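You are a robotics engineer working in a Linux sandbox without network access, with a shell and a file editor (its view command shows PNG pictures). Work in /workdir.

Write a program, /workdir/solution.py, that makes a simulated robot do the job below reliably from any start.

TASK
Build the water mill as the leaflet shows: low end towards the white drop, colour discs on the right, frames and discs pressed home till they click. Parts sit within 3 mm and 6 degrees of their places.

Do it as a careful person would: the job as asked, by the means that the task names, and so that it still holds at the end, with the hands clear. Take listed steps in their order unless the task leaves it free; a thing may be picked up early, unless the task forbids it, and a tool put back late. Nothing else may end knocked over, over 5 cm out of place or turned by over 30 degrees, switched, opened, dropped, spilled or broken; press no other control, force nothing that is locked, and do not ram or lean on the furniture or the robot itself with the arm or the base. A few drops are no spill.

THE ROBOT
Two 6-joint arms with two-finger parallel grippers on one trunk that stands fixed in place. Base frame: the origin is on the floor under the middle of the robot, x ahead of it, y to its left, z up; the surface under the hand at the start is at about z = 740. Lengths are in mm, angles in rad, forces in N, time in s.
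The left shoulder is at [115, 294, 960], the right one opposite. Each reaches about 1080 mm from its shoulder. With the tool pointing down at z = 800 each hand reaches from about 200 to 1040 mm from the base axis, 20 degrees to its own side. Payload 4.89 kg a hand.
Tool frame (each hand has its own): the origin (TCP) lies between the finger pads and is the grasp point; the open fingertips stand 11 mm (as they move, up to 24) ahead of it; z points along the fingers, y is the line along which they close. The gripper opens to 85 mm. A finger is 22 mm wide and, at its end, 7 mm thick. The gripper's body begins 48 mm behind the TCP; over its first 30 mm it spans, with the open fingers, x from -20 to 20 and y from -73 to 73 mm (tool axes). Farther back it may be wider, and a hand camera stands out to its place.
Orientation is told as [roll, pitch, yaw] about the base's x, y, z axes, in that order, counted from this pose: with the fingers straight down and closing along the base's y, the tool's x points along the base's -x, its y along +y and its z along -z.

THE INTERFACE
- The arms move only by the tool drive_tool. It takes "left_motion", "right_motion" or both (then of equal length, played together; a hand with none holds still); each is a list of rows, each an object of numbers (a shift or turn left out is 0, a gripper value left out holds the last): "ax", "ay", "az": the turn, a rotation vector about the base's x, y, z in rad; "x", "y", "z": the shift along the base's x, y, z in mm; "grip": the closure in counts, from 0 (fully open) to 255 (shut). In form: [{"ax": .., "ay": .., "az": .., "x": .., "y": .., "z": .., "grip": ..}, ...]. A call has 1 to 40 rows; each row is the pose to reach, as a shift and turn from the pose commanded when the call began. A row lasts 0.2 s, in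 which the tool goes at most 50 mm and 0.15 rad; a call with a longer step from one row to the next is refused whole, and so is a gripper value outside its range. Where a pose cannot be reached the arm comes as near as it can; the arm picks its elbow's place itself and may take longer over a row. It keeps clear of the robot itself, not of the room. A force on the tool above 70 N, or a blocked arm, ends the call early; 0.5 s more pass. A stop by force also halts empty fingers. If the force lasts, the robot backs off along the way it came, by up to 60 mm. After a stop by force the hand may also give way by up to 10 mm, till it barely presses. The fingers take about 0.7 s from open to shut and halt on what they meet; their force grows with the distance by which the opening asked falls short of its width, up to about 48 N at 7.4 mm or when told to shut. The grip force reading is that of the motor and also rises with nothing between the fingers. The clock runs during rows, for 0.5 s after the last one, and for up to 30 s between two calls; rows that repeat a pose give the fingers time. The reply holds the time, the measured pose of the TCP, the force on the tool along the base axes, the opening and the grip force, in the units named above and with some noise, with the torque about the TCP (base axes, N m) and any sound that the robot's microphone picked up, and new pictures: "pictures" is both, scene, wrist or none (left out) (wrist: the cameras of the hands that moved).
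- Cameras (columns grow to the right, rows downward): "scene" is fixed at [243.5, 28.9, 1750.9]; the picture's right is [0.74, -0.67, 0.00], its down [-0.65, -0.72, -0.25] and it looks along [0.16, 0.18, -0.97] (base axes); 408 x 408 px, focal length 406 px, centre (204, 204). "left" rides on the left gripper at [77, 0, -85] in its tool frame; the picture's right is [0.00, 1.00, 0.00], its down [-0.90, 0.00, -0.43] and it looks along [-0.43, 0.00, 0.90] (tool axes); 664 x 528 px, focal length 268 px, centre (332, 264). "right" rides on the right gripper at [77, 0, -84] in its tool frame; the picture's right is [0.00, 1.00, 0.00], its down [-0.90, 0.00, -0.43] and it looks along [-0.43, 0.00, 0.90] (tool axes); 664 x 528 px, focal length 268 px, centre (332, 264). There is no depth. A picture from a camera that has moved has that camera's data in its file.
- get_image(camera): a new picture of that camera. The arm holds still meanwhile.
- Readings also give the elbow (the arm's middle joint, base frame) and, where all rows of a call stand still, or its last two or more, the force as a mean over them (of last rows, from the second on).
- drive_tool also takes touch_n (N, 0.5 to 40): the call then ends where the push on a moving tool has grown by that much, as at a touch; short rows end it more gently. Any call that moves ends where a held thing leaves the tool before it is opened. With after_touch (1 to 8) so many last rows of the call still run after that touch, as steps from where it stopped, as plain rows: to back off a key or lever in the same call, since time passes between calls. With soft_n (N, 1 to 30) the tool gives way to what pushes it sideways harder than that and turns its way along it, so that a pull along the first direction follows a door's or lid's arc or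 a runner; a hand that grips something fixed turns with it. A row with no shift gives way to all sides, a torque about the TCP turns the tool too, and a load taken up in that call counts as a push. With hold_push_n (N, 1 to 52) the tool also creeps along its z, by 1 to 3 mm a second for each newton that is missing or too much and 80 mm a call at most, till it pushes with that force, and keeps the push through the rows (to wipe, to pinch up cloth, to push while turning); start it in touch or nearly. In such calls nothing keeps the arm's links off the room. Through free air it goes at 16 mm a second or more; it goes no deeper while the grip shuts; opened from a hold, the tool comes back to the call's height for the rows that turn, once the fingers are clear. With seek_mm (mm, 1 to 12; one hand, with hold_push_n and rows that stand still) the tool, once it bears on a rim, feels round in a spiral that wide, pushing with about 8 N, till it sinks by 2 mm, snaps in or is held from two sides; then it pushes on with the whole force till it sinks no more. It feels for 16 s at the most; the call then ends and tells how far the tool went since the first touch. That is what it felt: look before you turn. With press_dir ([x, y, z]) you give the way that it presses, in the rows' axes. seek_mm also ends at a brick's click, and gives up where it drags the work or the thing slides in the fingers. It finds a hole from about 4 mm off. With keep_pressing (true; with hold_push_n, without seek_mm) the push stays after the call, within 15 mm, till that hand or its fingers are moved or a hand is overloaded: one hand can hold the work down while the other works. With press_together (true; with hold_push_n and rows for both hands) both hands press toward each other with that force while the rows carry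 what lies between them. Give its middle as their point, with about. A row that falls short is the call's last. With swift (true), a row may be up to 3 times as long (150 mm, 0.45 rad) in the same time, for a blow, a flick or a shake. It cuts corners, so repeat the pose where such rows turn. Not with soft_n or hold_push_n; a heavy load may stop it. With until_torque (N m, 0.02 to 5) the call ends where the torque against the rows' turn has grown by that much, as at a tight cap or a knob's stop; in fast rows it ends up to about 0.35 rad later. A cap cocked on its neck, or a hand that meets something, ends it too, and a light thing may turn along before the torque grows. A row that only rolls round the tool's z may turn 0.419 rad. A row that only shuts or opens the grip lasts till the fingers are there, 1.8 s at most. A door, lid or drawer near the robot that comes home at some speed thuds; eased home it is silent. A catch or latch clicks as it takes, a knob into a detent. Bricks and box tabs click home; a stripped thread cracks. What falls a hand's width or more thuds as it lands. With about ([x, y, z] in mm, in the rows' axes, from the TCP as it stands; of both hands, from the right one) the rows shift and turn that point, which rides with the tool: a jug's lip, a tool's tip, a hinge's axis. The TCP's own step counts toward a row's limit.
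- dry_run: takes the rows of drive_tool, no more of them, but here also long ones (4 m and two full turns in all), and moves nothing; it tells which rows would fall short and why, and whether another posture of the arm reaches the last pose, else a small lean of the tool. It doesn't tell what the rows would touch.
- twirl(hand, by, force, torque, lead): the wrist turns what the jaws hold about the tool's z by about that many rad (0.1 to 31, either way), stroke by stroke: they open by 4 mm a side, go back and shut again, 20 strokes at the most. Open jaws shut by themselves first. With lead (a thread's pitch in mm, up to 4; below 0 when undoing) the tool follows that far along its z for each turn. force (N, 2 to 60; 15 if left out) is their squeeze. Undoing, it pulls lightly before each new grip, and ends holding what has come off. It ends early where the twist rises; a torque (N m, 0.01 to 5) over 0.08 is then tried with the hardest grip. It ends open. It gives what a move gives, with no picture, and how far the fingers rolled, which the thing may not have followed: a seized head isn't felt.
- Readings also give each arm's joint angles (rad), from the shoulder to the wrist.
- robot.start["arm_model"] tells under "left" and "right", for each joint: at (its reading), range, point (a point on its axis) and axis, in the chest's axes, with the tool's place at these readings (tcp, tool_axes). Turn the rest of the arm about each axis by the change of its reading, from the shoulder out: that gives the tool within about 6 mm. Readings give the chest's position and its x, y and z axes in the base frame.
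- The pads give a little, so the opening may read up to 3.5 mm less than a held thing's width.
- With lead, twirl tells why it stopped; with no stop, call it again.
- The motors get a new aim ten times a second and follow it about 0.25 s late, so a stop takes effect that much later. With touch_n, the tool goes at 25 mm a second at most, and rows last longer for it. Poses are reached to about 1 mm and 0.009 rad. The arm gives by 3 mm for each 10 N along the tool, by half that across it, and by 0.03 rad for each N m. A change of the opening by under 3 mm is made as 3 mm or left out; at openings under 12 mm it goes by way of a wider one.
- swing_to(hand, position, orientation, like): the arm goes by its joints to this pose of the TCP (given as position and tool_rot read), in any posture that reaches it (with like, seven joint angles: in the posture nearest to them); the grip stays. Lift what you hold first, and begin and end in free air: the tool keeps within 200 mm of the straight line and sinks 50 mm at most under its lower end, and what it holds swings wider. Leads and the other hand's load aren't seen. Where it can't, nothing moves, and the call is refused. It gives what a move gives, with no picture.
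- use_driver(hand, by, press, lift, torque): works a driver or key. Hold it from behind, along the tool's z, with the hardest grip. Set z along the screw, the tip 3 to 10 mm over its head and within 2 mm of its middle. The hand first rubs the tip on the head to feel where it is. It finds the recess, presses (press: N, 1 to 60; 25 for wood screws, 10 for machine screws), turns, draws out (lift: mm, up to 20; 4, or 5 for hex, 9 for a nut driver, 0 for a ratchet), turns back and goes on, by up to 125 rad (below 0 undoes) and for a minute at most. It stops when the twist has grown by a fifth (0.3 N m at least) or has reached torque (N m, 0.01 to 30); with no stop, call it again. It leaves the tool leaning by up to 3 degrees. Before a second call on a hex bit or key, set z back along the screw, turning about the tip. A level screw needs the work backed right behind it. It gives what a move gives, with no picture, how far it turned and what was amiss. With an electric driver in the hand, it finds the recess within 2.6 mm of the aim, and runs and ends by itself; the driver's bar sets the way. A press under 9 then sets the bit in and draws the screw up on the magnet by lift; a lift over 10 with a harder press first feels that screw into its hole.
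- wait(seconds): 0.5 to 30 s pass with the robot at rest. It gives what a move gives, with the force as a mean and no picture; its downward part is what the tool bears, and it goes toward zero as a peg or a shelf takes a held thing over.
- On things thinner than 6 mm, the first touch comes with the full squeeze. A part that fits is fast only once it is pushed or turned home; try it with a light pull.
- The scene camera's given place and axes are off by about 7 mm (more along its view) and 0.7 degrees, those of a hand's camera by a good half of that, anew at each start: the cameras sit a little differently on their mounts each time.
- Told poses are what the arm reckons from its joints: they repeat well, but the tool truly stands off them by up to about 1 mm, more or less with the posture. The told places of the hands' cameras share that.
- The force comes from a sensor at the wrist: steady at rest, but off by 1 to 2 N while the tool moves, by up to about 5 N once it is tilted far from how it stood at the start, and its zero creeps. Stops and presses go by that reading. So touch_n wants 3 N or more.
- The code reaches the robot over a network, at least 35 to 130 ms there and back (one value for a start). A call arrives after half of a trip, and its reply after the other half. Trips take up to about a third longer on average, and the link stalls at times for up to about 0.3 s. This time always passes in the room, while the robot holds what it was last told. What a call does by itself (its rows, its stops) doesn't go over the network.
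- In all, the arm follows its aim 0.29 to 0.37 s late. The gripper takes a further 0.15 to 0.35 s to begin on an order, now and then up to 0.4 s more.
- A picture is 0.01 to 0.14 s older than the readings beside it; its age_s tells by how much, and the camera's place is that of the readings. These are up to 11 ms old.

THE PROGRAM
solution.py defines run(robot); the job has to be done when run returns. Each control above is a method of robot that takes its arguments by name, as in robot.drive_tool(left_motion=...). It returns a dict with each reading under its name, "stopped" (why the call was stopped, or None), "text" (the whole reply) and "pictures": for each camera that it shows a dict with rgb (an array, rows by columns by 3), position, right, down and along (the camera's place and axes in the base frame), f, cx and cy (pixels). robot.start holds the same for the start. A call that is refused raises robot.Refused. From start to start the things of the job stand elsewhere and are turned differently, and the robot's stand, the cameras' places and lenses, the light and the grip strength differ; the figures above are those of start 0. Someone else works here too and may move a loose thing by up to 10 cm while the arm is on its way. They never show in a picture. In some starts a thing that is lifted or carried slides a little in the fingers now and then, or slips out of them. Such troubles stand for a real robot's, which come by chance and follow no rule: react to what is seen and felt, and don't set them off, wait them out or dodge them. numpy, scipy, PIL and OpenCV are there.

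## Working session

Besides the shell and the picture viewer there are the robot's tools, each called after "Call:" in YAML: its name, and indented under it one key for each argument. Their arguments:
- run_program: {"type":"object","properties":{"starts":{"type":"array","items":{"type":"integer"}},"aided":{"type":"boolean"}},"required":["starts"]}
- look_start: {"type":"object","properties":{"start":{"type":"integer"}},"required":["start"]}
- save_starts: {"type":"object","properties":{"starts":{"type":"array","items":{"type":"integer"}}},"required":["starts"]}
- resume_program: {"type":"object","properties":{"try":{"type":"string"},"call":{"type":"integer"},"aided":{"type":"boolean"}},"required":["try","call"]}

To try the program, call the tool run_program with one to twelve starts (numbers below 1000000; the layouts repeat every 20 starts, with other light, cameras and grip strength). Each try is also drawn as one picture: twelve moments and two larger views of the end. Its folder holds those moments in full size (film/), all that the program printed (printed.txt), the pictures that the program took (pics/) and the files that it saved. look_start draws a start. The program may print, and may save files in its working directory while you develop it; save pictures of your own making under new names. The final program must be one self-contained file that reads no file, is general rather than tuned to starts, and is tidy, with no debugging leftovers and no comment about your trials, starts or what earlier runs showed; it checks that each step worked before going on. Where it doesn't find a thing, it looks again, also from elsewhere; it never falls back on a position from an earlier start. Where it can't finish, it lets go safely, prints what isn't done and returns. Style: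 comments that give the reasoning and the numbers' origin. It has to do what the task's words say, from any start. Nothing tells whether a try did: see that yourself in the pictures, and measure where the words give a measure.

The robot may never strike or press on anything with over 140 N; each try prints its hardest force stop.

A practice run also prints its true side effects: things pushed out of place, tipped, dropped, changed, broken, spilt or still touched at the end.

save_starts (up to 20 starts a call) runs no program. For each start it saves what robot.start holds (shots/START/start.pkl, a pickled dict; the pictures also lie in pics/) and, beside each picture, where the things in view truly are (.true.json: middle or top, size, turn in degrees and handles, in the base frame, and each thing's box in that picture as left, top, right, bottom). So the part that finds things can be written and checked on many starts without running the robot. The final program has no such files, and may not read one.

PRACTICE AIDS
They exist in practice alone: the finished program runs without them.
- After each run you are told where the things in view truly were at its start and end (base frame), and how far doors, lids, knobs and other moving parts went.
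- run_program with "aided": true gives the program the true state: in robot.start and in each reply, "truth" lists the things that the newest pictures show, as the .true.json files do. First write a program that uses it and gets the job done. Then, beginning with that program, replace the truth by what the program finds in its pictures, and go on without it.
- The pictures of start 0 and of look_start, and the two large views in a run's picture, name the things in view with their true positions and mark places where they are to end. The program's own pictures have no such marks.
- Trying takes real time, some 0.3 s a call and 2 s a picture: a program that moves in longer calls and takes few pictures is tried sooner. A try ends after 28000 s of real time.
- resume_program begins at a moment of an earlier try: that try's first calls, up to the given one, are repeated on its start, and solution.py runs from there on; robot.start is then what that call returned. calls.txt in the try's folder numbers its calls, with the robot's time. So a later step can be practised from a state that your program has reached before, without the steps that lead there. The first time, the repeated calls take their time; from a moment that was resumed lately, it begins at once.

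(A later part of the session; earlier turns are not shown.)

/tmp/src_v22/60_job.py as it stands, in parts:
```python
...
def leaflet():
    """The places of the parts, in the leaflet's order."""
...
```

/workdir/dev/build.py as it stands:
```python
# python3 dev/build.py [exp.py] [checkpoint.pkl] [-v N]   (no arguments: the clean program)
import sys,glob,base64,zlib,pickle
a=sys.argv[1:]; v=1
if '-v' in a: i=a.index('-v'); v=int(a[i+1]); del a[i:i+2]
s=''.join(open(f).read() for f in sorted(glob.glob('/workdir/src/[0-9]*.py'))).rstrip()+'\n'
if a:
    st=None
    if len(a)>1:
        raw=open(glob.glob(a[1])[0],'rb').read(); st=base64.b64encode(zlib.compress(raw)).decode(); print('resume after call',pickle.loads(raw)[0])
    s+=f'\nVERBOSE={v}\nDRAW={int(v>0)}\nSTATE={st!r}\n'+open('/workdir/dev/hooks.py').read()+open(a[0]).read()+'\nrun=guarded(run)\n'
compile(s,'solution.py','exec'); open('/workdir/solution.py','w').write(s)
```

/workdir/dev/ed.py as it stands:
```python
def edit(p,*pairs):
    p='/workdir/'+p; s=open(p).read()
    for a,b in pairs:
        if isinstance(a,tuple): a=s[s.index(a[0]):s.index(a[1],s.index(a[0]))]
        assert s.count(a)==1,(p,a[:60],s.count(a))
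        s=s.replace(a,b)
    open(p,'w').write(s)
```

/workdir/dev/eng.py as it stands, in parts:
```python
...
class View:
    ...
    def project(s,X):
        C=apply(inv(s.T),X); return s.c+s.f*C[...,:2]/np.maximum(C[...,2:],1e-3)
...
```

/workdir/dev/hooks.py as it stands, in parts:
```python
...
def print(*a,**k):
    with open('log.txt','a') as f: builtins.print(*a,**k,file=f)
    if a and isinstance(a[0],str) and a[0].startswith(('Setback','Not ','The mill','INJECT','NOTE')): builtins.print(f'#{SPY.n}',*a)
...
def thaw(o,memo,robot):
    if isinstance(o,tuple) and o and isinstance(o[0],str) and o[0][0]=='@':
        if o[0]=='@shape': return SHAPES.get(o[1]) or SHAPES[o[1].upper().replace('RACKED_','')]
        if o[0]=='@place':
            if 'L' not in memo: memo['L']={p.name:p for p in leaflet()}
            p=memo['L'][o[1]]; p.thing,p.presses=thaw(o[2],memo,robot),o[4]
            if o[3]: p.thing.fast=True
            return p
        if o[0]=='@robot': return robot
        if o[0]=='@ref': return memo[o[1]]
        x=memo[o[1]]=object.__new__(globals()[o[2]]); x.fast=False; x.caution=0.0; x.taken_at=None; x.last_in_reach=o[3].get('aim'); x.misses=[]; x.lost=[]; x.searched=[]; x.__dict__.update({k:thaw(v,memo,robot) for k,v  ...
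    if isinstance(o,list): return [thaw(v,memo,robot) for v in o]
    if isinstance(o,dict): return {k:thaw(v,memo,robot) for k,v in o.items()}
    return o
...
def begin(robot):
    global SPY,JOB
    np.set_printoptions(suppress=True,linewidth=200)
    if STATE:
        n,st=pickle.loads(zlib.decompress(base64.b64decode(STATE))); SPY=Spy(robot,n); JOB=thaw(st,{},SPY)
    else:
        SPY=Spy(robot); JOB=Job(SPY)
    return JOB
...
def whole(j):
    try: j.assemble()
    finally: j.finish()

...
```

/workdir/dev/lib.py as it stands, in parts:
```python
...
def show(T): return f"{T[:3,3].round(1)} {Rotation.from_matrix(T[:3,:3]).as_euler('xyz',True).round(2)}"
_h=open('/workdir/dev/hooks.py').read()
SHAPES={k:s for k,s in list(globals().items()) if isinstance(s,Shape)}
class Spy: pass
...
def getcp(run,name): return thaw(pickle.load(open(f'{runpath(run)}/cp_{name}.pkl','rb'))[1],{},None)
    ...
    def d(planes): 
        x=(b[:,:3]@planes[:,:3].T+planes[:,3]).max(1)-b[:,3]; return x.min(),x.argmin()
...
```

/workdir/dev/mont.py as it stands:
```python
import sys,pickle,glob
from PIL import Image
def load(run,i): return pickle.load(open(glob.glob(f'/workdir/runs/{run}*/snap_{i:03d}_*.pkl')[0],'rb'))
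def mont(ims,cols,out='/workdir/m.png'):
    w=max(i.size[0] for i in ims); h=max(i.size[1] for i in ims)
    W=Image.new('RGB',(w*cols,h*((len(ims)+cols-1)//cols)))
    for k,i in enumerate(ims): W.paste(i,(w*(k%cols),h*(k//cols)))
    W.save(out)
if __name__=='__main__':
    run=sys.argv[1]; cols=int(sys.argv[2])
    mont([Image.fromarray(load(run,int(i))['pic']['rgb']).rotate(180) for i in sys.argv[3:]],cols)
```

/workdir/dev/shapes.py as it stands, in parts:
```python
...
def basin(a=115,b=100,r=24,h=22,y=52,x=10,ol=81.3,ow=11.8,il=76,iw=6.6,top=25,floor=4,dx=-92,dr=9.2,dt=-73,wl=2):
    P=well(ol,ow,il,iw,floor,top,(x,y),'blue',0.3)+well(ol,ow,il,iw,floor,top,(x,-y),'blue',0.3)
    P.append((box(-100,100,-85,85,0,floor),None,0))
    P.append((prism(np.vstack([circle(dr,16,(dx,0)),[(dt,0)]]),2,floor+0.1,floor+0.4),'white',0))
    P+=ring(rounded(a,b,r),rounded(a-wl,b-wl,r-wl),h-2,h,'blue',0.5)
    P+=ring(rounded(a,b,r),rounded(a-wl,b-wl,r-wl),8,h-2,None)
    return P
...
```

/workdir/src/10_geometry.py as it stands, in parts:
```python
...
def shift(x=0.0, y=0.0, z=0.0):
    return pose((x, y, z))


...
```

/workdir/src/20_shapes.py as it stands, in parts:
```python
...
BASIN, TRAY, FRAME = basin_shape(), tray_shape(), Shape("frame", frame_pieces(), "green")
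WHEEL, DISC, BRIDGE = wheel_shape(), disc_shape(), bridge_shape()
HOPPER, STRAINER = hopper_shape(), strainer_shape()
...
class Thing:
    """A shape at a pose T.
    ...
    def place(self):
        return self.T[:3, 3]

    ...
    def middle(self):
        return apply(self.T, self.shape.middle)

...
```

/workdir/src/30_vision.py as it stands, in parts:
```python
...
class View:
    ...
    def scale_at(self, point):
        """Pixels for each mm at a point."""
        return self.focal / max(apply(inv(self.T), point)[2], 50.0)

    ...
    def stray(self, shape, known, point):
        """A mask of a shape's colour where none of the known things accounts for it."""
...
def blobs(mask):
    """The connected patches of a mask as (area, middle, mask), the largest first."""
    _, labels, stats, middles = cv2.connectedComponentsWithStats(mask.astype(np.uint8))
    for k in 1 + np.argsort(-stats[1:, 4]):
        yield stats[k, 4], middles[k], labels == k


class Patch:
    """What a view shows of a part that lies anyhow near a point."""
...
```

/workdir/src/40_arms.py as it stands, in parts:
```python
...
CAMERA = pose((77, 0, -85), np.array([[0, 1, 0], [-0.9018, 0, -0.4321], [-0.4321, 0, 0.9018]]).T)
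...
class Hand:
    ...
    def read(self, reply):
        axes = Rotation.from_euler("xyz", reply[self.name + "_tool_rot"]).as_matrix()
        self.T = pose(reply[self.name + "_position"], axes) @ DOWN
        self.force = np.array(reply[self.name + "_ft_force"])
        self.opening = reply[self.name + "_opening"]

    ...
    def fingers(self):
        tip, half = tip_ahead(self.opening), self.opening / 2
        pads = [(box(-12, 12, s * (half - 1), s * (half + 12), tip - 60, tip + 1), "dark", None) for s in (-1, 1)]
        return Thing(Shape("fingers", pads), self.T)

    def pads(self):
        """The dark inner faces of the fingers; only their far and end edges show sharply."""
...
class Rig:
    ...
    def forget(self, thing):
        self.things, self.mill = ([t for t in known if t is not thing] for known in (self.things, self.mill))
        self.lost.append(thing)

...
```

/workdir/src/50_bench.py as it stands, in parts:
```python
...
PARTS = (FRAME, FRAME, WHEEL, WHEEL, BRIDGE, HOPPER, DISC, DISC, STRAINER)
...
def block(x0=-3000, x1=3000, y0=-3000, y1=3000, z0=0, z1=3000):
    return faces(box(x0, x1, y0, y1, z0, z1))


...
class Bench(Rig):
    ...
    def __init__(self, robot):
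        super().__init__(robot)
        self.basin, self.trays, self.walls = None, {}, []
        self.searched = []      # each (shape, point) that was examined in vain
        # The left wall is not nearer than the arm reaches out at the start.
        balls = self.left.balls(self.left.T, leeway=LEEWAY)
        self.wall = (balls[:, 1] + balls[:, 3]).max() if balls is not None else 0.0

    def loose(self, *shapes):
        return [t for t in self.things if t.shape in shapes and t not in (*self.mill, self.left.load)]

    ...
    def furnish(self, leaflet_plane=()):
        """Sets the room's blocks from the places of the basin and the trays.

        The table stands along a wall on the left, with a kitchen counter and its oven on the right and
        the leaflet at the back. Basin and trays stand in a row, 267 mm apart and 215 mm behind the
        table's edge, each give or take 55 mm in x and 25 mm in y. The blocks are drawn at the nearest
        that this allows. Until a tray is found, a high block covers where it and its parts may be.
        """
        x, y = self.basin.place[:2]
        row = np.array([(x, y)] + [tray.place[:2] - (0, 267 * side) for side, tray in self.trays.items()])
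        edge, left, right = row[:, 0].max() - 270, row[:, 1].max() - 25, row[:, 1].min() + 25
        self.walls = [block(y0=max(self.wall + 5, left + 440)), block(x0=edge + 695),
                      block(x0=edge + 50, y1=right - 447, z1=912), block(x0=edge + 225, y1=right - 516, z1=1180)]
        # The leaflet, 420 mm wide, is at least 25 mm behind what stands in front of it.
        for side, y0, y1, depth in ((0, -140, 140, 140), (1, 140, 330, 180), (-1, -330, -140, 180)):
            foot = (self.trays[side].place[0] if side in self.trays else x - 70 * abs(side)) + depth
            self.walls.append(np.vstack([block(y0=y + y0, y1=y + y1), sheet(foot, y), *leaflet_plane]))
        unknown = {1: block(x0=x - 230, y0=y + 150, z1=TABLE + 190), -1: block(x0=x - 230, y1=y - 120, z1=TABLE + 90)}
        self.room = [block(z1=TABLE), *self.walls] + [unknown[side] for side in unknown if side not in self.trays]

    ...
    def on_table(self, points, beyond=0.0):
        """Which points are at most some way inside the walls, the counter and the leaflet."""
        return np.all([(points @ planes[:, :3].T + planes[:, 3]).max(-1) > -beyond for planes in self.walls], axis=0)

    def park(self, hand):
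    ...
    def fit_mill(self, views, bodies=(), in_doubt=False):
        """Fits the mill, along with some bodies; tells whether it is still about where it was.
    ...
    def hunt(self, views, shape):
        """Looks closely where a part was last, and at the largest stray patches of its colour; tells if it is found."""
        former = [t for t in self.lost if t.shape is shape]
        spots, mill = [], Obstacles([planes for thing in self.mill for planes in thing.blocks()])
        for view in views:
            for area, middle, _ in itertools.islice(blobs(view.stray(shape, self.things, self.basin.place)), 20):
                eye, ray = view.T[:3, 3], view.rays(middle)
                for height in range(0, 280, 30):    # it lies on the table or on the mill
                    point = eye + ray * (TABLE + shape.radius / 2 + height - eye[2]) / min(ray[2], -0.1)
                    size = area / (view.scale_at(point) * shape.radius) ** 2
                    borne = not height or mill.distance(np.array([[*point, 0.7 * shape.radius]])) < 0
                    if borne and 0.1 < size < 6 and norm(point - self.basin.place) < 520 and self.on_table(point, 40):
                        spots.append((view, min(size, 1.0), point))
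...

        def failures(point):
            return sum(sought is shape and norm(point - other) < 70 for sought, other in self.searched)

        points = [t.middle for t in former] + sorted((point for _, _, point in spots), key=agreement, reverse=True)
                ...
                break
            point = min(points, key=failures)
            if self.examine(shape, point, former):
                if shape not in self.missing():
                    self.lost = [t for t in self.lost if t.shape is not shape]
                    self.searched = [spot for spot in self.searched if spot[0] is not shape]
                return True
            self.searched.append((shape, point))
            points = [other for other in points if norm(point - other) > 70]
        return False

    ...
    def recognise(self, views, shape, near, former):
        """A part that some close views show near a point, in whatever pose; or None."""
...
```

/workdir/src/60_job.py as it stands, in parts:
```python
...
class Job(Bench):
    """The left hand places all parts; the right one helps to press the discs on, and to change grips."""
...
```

```bash
cd /workdir; python3 dev/build.py; ls runs/068_start130/ | grep cp_ | tr '\n' ' '; grep -n "=====" runs/068_start130/log.txt; cat > /tmp/b.py <<'E'
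exec(open('/workdir/dev/lib.py').read())
import re
log=open('/workdir/runs/068_start130/log.txt').read()
cp=re.findall(r'checkpoint (\d+) after call \d+\n===== upper disc',log)[0]
j=getcp('68_130',cp); h=j.left
def V(n):
    f=f'/workdir/runs/067_start130/pics/{n:03d}_left'; d=json.load(open(f+'.json')); d['rgb']=np.array(Image.open(f+'.png').convert('RGB'))
    v=View(d,h.cast,h.mount); h.T=v.told@inv(CAMERA); h.opening=85; v.hiders=[j.left.fingers(),j.right.fingers()]; v.pads=h.pads(); return v
disc=j.loose(DISC)[0]; j.forget(disc)
wide=[V(n) for n in (191,195,198)]; j.fit_mill(wide); close=[V(n) for n in (201,205,208)]
E
cat > /tmp/c.py <<'E'
exec(open('/tmp/b.py').read())
print(h.cast, disc.middle, DISC.radius)
for v in close:
    p=Patch(v,DISC,j.things,disc.middle); s=v.stray(DISC,j.things,disc.middle); sc=v.scale_at(disc.middle)
    print(p.own.sum(), [(int(a/sc**2),int(norm(m-v.project(disc.middle))/sc)) for a,m,_ in itertools.islice(blobs(s),8)])
print(j.recognise(close,DISC,disc.middle,[disc]))
t=j.recognise(close,DISC,np.array([504,409,753.]),[disc]); print(t and show(t.T))
ims=[]
for v in wide+close:
    s=v.stray(DISC,j.things,j.basin.place); im=v.image.copy(); im[s>0]=im[s>0]*0.4+np.array([255,0,255])*0.6; ims.append(Image.fromarray(im.astype('uint8')).rotate(180).resize((498,396)))
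mont(ims,3)
def ex(shape,p,f): print('examine',p.round()); return False
j.examine=ex
for k in range(4): j.hunt(wide,DISC); print()
E
python3 /tmp/c.py
```

```text
cp_014.pkl cp_034.pkl cp_047.pkl cp_066.pkl cp_077.pkl cp_096.pkl cp_114.pkl cp_135.pkl cp_152.pkl cp_173.pkl cp_189.pkl cp_208.pkl cp_226.pkl 35:===== first frame cpu 6
65:===== first frame cpu 7
80:===== second frame cpu 8
109:===== second frame cpu 9
122:===== lower wheel cpu 10
151:===== upper wheel cpu 12
181:===== lower disc cpu 14
214:===== lower disc cpu 19
236:===== upper disc cpu 20
269:===== upper disc cpu 24
290:===== bridge cpu 25
319:===== hopper cpu 28
347:===== strainer cpu 32
[1.02192331 1.01950794 0.95373625] [491.36718758 471.02519421 753.17908105] 25.370393397576894
0.0 [(10169, 228), (4980, 159), (2812, 307), (1651, 61), (374, 174), (63, 362), (48, 272), (32, 172)]
0.0 [(26984, 195), (2890, 308), (2667, 66), (2265, 271), (1863, 317), (1044, 174), (583, 245), (507, 186)]
0.0 [(13478, 242), (13231, 170), (2588, 312), (2351, 64), (1536, 320), (1377, 253), (995, 142), (786, 249)]
None
[503.3 410.6 745. ] [ 0.    0.   -0.41]
examine [491. 471. 753.]
examine [239. 284. 753.]
examine [296. 110. 753.]
examine [899. -63. 753.]

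examine [716. 108. 753.]
examine [491. 471. 753.]
examine [239. 284. 753.]
examine [296. 110. 753.]

examine [899. -63. 753.]
examine [716. 108. 753.]
examine [491. 471. 753.]
examine [239. 284. 753.]

examine [296. 110. 753.]
examine [899. -63. 753.]
examine [716. 108. 753.]
examine [491. 471. 753.]
```

View /workdir/m.png

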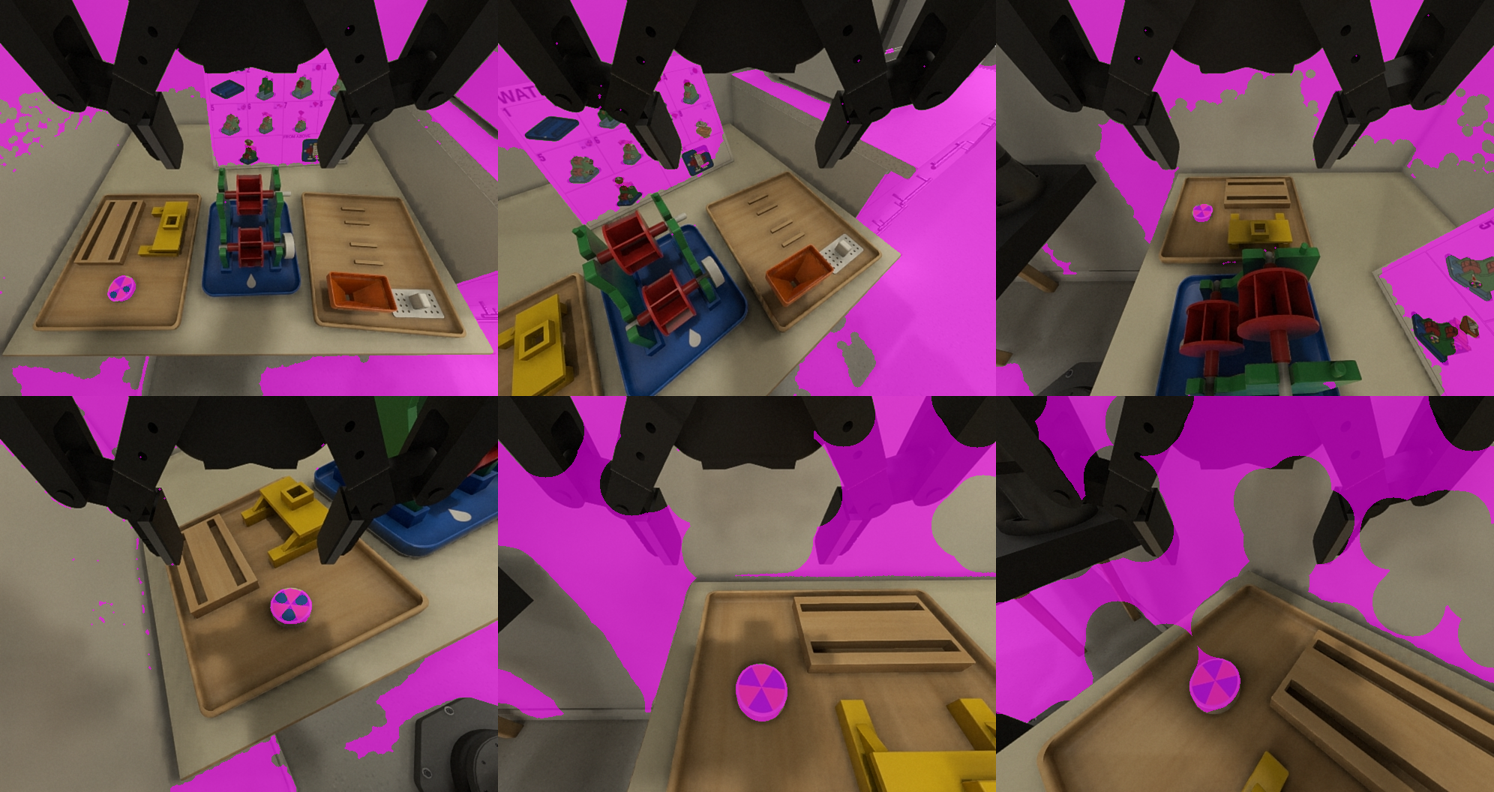

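```bash
cd /workdir; cat > /tmp/e.py <<'E'
exec(open('dev/ed.py').read())
edit('src/50_bench.py',
("""        def failures(point):
            return sum(sought is shape and norm(point - other) < 70 for sought, other in self.searched)
""","""        def failures(point):
            return sum(sought is shape and norm(point - other) < covered for sought, other in self.searched)
"""),
("""        former = [t for t in self.lost if t.shape is shape]
        spots, mill""","""        former = [t for t in self.lost if t.shape is shape]
        covered = min(shape.radius + 10, 70)    # a look at one spot will do for others this near; see Patch
        spots, mill"""),
("points = [other for other in points if norm(point - other) > 70]","points = [other for other in points if norm(point - other) > covered]"),
("        self.basin, self.trays, self.walls = None, {}, []\n","        self.basin, self.trays, self.walls, self.edge = None, {}, [], 0.0\n"),
("""        edge, left, right = row[:, 0].max() - 270, row[:, 1].max() - 25, row[:, 1].min() + 25
        self.walls = [block(y0=max(self.wall + 5, left + 440)), block(x0=edge + 695),
                      block(x0=edge + 50, y1=right - 447, z1=912), block(x0=edge + 225, y1=right - 516, z1=1180)]
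""","""        self.edge, left, right = row[:, 0].max() - 270, row[:, 1].max() - 25, row[:, 1].min() + 25
        self.walls = [block(y0=max(self.wall + 5, left + 440)), block(x0=self.edge + 695),
                      block(x0=self.edge + 50, y1=right - 447, z1=912),
                      block(x0=self.edge + 225, y1=right - 516, z1=1180)]
"""),
('''        """Which points are at most some way inside the walls, the counter and the leaflet."""
        return np.all([(points @ planes[:, :3].T + planes[:, 3]).max(-1) > -beyond for planes in self.walls], axis=0)
''','''        """Which points are at most some way past the table's edge or inside the walls, counter and leaflet."""
        return np.all([(points @ planes[:, :3].T + planes[:, 3]).max(-1) > -beyond
                       for planes in (*self.walls, block(x1=self.edge))], axis=0)
'''))
edit('dev/hooks.py',("x.fast=False; x.caution=0.0;","x.fast=False; x.edge=0.0; x.caution=0.0;"))
E
python3 /tmp/e.py; grep -n "def box" -A4 src/*.py; grep -n "def faces" -A8 src/*.py
cat > /tmp/c.py <<'E'
exec(open('/tmp/b.py').read())
j.edge=334
print({s.name:round(s.radius) for s in PARTS})
j.lost=[]; real=Thing(DISC,shift(503.3,410.6,745)); j.things.append(real)
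for thing in list(j.loose(DISC,BRIDGE,HOPPER,STRAINER)):
    j.things.remove(thing); out=[]
    for d in (0,30,40,50,60,70,85,100):
        worst=0
        for a in (0,90,180,270):
            j.lost=[Thing(thing.shape,shift(d*np.cos(np.radians(a+20)),d*np.sin(np.radians(a+20)))@thing.T)]; j.searched=[]; n=[0]
            def ex(shape,p,f): n[0]+=1; return norm(p-thing.middle)<shape.radius+15
            j.examine=ex
            ok=j.hunt(wide,thing.shape); worst=max(worst,n[0] if ok else 99)
        out.append((d,worst))
    print(thing.shape.name,out); j.things.append(thing)
E
python3 /tmp/c.py
```

```text
src/10_geometry.py:83:def box(x0, x1, y0, y1, z0, z1):
src/10_geometry.py-84-    return np.array(list(itertools.product((x0, x1), (y0, y1), (z0, z1))), float)
src/10_geometry.py-85-
src/10_geometry.py-86-
src/10_geometry.py-87-def prism(outline, axis, low, high):
src/10_geometry.py:116:def faces(corners):
src/10_geometry.py-117-    """Planes (outward normal, offset) of the convex hull of some points."""
src/10_geometry.py-118-    return np.unique(ConvexHull(corners).equations.round(5), axis=0)
src/10_geometry.py-119-
src/10_geometry.py-120-
{'frame': 115, 'wheel': 69, 'bridge': 83, 'hopper': 66, 'disc': 25, 'strainer': 54}
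bridge [(0, 1), (30, 1), (40, 1), (50, 1), (60, 1), (70, 1), (85, 1), (100, 2)]
hopper [(0, 1), (30, 1), (40, 1), (50, 1), (60, 1), (70, 1), (85, 2), (100, 2)]
strainer [(0, 1), (30, 1), (40, 1), (50, 1), (60, 1), (70, 99), (85, 2), (100, 2)]
disc [(0, 1), (30, 1), (40, 1), (50, 2), (60, 2), (70, 2), (85, 2), (100, 2)]
```

```bash
cd /workdir; cat > /tmp/e.py <<'E'
exec(open('dev/ed.py').read())
edit('src/50_bench.py',
("        covered = min(shape.radius + 10, 70)    # a look at one spot will do for others this near; see Patch\n",
 "        # A look at one spot does for others this near: it takes in 30 mm more, and a spot may be off by that much.\n        covered = min(shape.radius, 70)\n"))
E
python3 /tmp/e.py; python3 /tmp/c.py; cat > dev/x21.py <<'E'
def run(robot):
    # the program's belief of each part's place is shifted once, just before it is fetched
    rng=np.random.default_rng(int(robot.start['left_position'][0]*10)); real=Job.fetch; done=set()
    def fetch(s,place):
        parts=sorted(s.loose(place.shape),key=lambda t:(t.level,norm(t.middle[:2])))
        if place.name not in done and parts and (place.shape not in (FRAME,WHEEL) or rng.random()<0.4):
            d,a=rng.uniform(25,100),rng.uniform(0,2*np.pi); parts[0].T=shift(d*np.cos(a),d*np.sin(a))@parts[0].T
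            print(f'INJECT {place.name} {d:.0f} mm {np.degrees(a):.0f} deg')
        done.add(place.name); return real(s,place)
    Job.fetch=fetch; Job.SETBACKS=16
    whole(begin(robot))
E
python3 dev/build.py dev/x21.py
```

```text
{'frame': 115, 'wheel': 69, 'bridge': 83, 'hopper': 66, 'disc': 25, 'strainer': 54}
bridge [(0, 1), (30, 1), (40, 1), (50, 1), (60, 1), (70, 1), (85, 1), (100, 2)]
hopper [(0, 1), (30, 1), (40, 1), (50, 1), (60, 1), (70, 1), (85, 2), (100, 2)]
strainer [(0, 1), (30, 1), (40, 1), (50, 1), (60, 1), (70, 2), (85, 2), (100, 2)]
disc [(0, 1), (30, 1), (40, 1), (50, 2), (60, 2), (70, 2), (85, 2), (100, 2)]
```

Call:
run_program:
  starts: [130,121,126,137]

```text
start 130: the program ran to its end; ended at 732 s after 426 calls; force stops 0; side effects: none; picture: runs/069_start130/film.png
truly, at the start (base frame, mm): mill basin middle [604.0, 153.0, 753.0], turned -88.0 degrees; paddle wheel middle [677.0, -124.0, 787.0], turned 89.0 degrees; paddle wheel middle [577.0, -116.0, 787.0], turned 89.0 degrees; yellow bridge middle [635.0, 351.0, 773.0], turned 0.0 degrees; orange hopper middle [486.0, -36.0, 784.0], turned -94.0 degrees; hopper strainer middle [478.0, -166.0, 763.0], turned -91.0 degrees; side frame middle [636.0, 507.0, 836.0], turned -90.0 degrees; colour disc middle [494.0, 469.0, 753.0], turned -65.0 degrees; side frame middle [636.0, 450.0, 836.0], turned -90.0 degrees; colour disc middle [495.0, 369.0, 753.0], turned -40.0 degrees; frame tray middle [590.0, 414.0, 752.0], turned -90.0 degrees; wheel tray middle [585.0, -109.0, 753.0], turned -94.0 degrees
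truly, at the end (base frame, mm): mill basin middle [606.0, 153.0, 753.0], turned -89.0 degrees; paddle wheel middle [566.0, 144.0, 816.0], turned 2.0 degrees; paddle wheel middle [636.0, 146.0, 891.0], turned 1.0 degrees; yellow bridge middle [639.0, 154.0, 936.0], turned -89.0 degrees; orange hopper middle [614.0, 154.0, 982.0], turned 91.0 degrees; hopper strainer middle [614.0, 154.0, 1020.0], turned 91.0 degrees; side frame middle [617.0, 205.0, 835.0], turned -89.0 degrees; colour disc middle [637.0, 81.0, 891.0], turned -179.0 degrees; side frame middle [620.0, 101.0, 835.0], turned -89.0 degrees; colour disc middle [568.0, 79.0, 816.0], turned -178.0 degrees; mini oven door middle [677.0, -561.0, 1053.0], turned to -0.0 degrees (shut 0.0, open 88.0)
truly, parts that move: mini oven door turns from 0 (shut) to 88 (open) degrees: -0 at the start, -0 to -0 on the way, -0 at the end
#77 INJECT lower wheel 95 mm 358 deg
#97 INJECT upper wheel 90 mm 37 deg
#100 Setback: the wheel is not where it was.
#149 INJECT lower disc 49 mm 294 deg
#153 Setback: the disc is not where it was.
#212 INJECT upper disc 70 mm 328 deg
#215 Setback: the disc is not where it was.
#283 INJECT bridge 50 mm 33 deg
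#287 Setback: the bridge is not where it was.
#326 INJECT hopper 68 mm 187 deg
#329 Setback: the hopper is not where it was.
#369 INJECT strainer 75 mm 241 deg
#374 Setback: the strainer is not where it was.
#426 The mill is built.

start 121: the program ran to its end; ended at 824 s after 468 calls; force stops 0; side effects: none; picture: runs/069_start121/film.png
truly, at the start (base frame, mm): mill basin middle [552.0, 149.0, 753.0], turned 95.0 degrees; paddle wheel middle [693.0, -123.0, 787.0], turned 97.0 degrees; paddle wheel middle [593.0, -128.0, 787.0], turned 97.0 degrees; yellow bridge middle [672.0, 363.0, 773.0], turned 3.0 degrees; orange hopper middle [492.0, -61.0, 784.0], turned -87.0 degrees; hopper strainer middle [502.0, -191.0, 763.0], turned -84.0 degrees; side frame middle [666.0, 519.0, 836.0], turned -87.0 degrees; colour disc middle [526.0, 475.0, 753.0], turned -62.0 degrees; side frame middle [669.0, 462.0, 836.0], turned -87.0 degrees; colour disc middle [532.0, 375.0, 753.0], turned -37.0 degrees; frame tray middle [624.0, 425.0, 752.0], turned -87.0 degrees; wheel tray middle [601.0, -120.0, 753.0], turned -87.0 degrees
truly, at the end (base frame, mm): mill basin middle [555.0, 148.0, 753.0], turned 96.0 degrees; paddle wheel middle [524.0, 153.0, 891.0], turned -175.0 degrees; paddle wheel middle [594.0, 160.0, 816.0], turned -174.0 degrees; yellow bridge middle [523.0, 144.0, 936.0], turned 95.0 degrees; orange hopper middle [548.0, 146.0, 982.0], turned 96.0 degrees; hopper strainer middle [548.0, 146.0, 1020.0], turned 95.0 degrees; side frame middle [538.0, 199.0, 835.0], turned 96.0 degrees; colour disc middle [518.0, 217.0, 891.0], turned 5.0 degrees; side frame middle [549.0, 95.0, 835.0], turned 96.0 degrees; colour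 disc middle [588.0, 224.0, 816.0], turned 6.0 degrees; mini oven door middle [677.0, -561.0, 1053.0], turned to -0.0 degrees (shut 0.0, open 88.0)
truly, parts that move: mini oven door turns from 0 (shut) to 88 (open) degrees: -0 at the start, -0 to -0 on the way, -0 at the end
#20 INJECT first frame 72 mm 278 deg
#25 Setback: the frame is not where it was.
#77 INJECT second frame 41 mm 73 deg
#81 Setback: the frame is not where it was.
#141 INJECT lower wheel 39 mm 283 deg
#145 Setback: the wheel is not where it was.
#235 INJECT lower disc 47 mm 285 deg
#239 Setback: the disc is not where it was.
#296 INJECT upper disc 57 mm 145 deg
#299 Setback: the disc is not where it was.
#363 INJECT bridge 77 mm 114 deg
#367 Setback: the bridge is not where it was.
#407 INJECT hopper 30 mm 103 deg
#431 INJECT strainer 34 mm 146 deg
#468 The mill is built.

start 126: the program ran to its end; ended at 549 s after 328 calls; force stops 0; side effects: none; picture: runs/069_start126/film.png
truly, at the start (base frame, mm): mill basin middle [750.0, 197.0, 753.0], turned -95.0 degrees; paddle wheel middle [895.0, -72.0, 787.0], turned 97.0 degrees; paddle wheel middle [795.0, -79.0, 787.0], turned 97.0 degrees; yellow bridge middle [779.0, 394.0, 773.0], turned 1.0 degrees; orange hopper middle [693.0, -12.0, 784.0], turned -86.0 degrees; hopper strainer middle [704.0, -142.0, 763.0], turned -83.0 degrees; side frame middle [778.0, 550.0, 836.0], turned -89.0 degrees; colour disc middle [637.0, 510.0, 753.0], turned -64.0 degrees; side frame middle [779.0, 493.0, 836.0], turned -89.0 degrees; colour disc middle [639.0, 410.0, 753.0], turned -39.0 degrees; frame tray middle [733.0, 457.0, 752.0], turned -89.0 degrees; wheel tray middle [803.0, -70.0, 753.0], turned -86.0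 degrees
truly, at the end (base frame, mm): mill basin middle [753.0, 197.0, 753.0], turned -95.0 degrees; paddle wheel middle [781.0, 187.0, 891.0], turned 175.0 degrees; paddle wheel middle [713.0, 192.0, 816.0], turned 176.0 degrees; yellow bridge middle [786.0, 195.0, 936.0], turned -95.0 degrees; orange hopper middle [761.0, 197.0, 982.0], turned -95.0 degrees; hopper strainer middle [762.0, 196.0, 1020.0], turned -95.0 degrees; side frame middle [769.0, 248.0, 835.0], turned -95.0 degrees; colour disc middle [708.0, 128.0, 816.0], turned 176.0 degrees; side frame middle [761.0, 144.0, 835.0], turned -95.0 degrees; colour disc middle [776.0, 122.0, 891.0], turned 175.0 degrees
#115 INJECT lower disc 73 mm 356 deg
#153 INJECT upper disc 49 mm 163 deg
#194 INJECT bridge 92 mm 43 deg
#198 Setback: the bridge is not where it was.
#246 INJECT hopper 77 mm 95 deg
#249 Setback: the hopper is not where it was.
#289 INJECT strainer 36 mm 140 deg
#328 The mill is built.

start 137: the program ran to its end; ended at 629 s after 367 calls; force stops 0; side effects: none; picture: runs/069_start137/film.png
truly, at the start (base frame, mm): mill basin middle [418.0, 255.0, 753.0], turned -90.0 degrees; paddle wheel middle [503.0, -18.0, 787.0], turned 90.0 degrees; paddle wheel middle [404.0, -12.0, 787.0], turned 90.0 degrees; yellow bridge middle [456.0, 465.0, 773.0], turned 7.0 degrees; orange hopper middle [311.0, 66.0, 784.0], turned -93.0 degrees; hopper strainer middle [305.0, -64.0, 763.0], turned -90.0 degrees; side frame middle [440.0, 620.0, 836.0], turned -83.0 degrees; colour disc middle [303.0, 567.0, 753.0], turned -58.0 degrees; side frame middle [447.0, 564.0, 836.0], turned -83.0 degrees; colour disc middle [315.0, 468.0, 753.0], turned -33.0 degrees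; frame tray middle [404.0, 524.0, 752.0], turned -83.0 degrees; wheel tray middle [412.0, -5.0, 753.0], turned -93.0 degrees; water mill leaflet middle [724.0, 327.0, 873.0], turned -84.0 degrees
truly, at the end (base frame, mm): mill basin middle [424.0, 255.0, 753.0], turned -90.0 degrees; paddle wheel middle [453.0, 247.0, 891.0], turned 0.0 degrees; paddle wheel middle [383.0, 248.0, 816.0], turned 180.0 degrees; yellow bridge middle [457.0, 255.0, 936.0], turned -90.0 degrees; orange hopper middle [432.0, 256.0, 982.0], turned 89.0 degrees; hopper strainer middle [433.0, 256.0, 1020.0], turned -91.0 degrees; side frame middle [436.0, 307.0, 835.0], turned -90.0 degrees; colour disc middle [453.0, 183.0, 891.0], turned 0.0 degrees; side frame middle [436.0, 203.0, 835.0], turned -90.0 degrees; colour disc middle [383.0, 183.0, 816.0], turned 0.0 degrees; mini oven door middle [477.0, -461.0, 1053.0], turned to -0.0 degrees (shut 0.0, open 88.0); frame tray middle [404.0, 524.0, 752.0], turned -83.0 degrees; top drawer middle [527.0, -521.0, 787.0], slid to 0.0 (shut 0.0, open 475.0)
truly, parts that move: mini oven door turns from 0 (shut) to 88 (open) degrees: -0 at the start, -0 to -0 on the way, -0 at the end; top drawer slides from 0 (shut) to 475 (open) mm: 0 at the start, 0 to 0 on the way, 0 at the end
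#119 INJECT lower disc 53 mm 292 deg
#122 Setback: the disc is not where it was.
#182 INJECT upper disc 26 mm 184 deg
#223 INJECT bridge 52 mm 100 deg
#227 Setback: the bridge is not where it was.
#267 INJECT hopper 45 mm 151 deg
#270 Setback: the hopper is not where it was.
#310 INJECT strainer 51 mm 147 deg
#314 Setback: the strainer is not where it was.
#367 The mill is built.
```

```bash
cd /workdir; python3 dev/build.py; cp solution.py /tmp/solution_v70.py; awk 'length>120' solution.py | wc -l; python3 -m pyflakes solution.py 2>/dev/null | head; cat dev/chk.py
```

```text
0
import sys,numpy as np
# rows: basin, upper wheel, lower wheel, bridge, hopper, strainer, left frame, upper disc, right frame, lower disc (x y z turn)
GOAL=np.array([(30,-7.5,138),(-40,-7.5,63),(33,0,183),(8,0,229),(8,0,267),(12,52,82),(30,-72,138),(12,-52,82),(-40,-72,63)])
for line in sys.stdin:
    n,*v=line.split(); a=np.array(v,float).reshape(10,4); h=np.radians(a[0,3]+90); R=np.array([[np.cos(h),np.sin(h),0],[-np.sin(h),np.cos(h),0],[0,0,1]])
    d=(a[1:,:3]-a[0,:3])@R.T-GOAL; t=(a[1:,3]-a[0,3]+45)%90-45
    print(n,'worst mm',np.linalg.norm(d,axis=1).max().round(1),'worst deg',np.abs(t).max(),np.linalg.norm(d,axis=1).round(1))
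```

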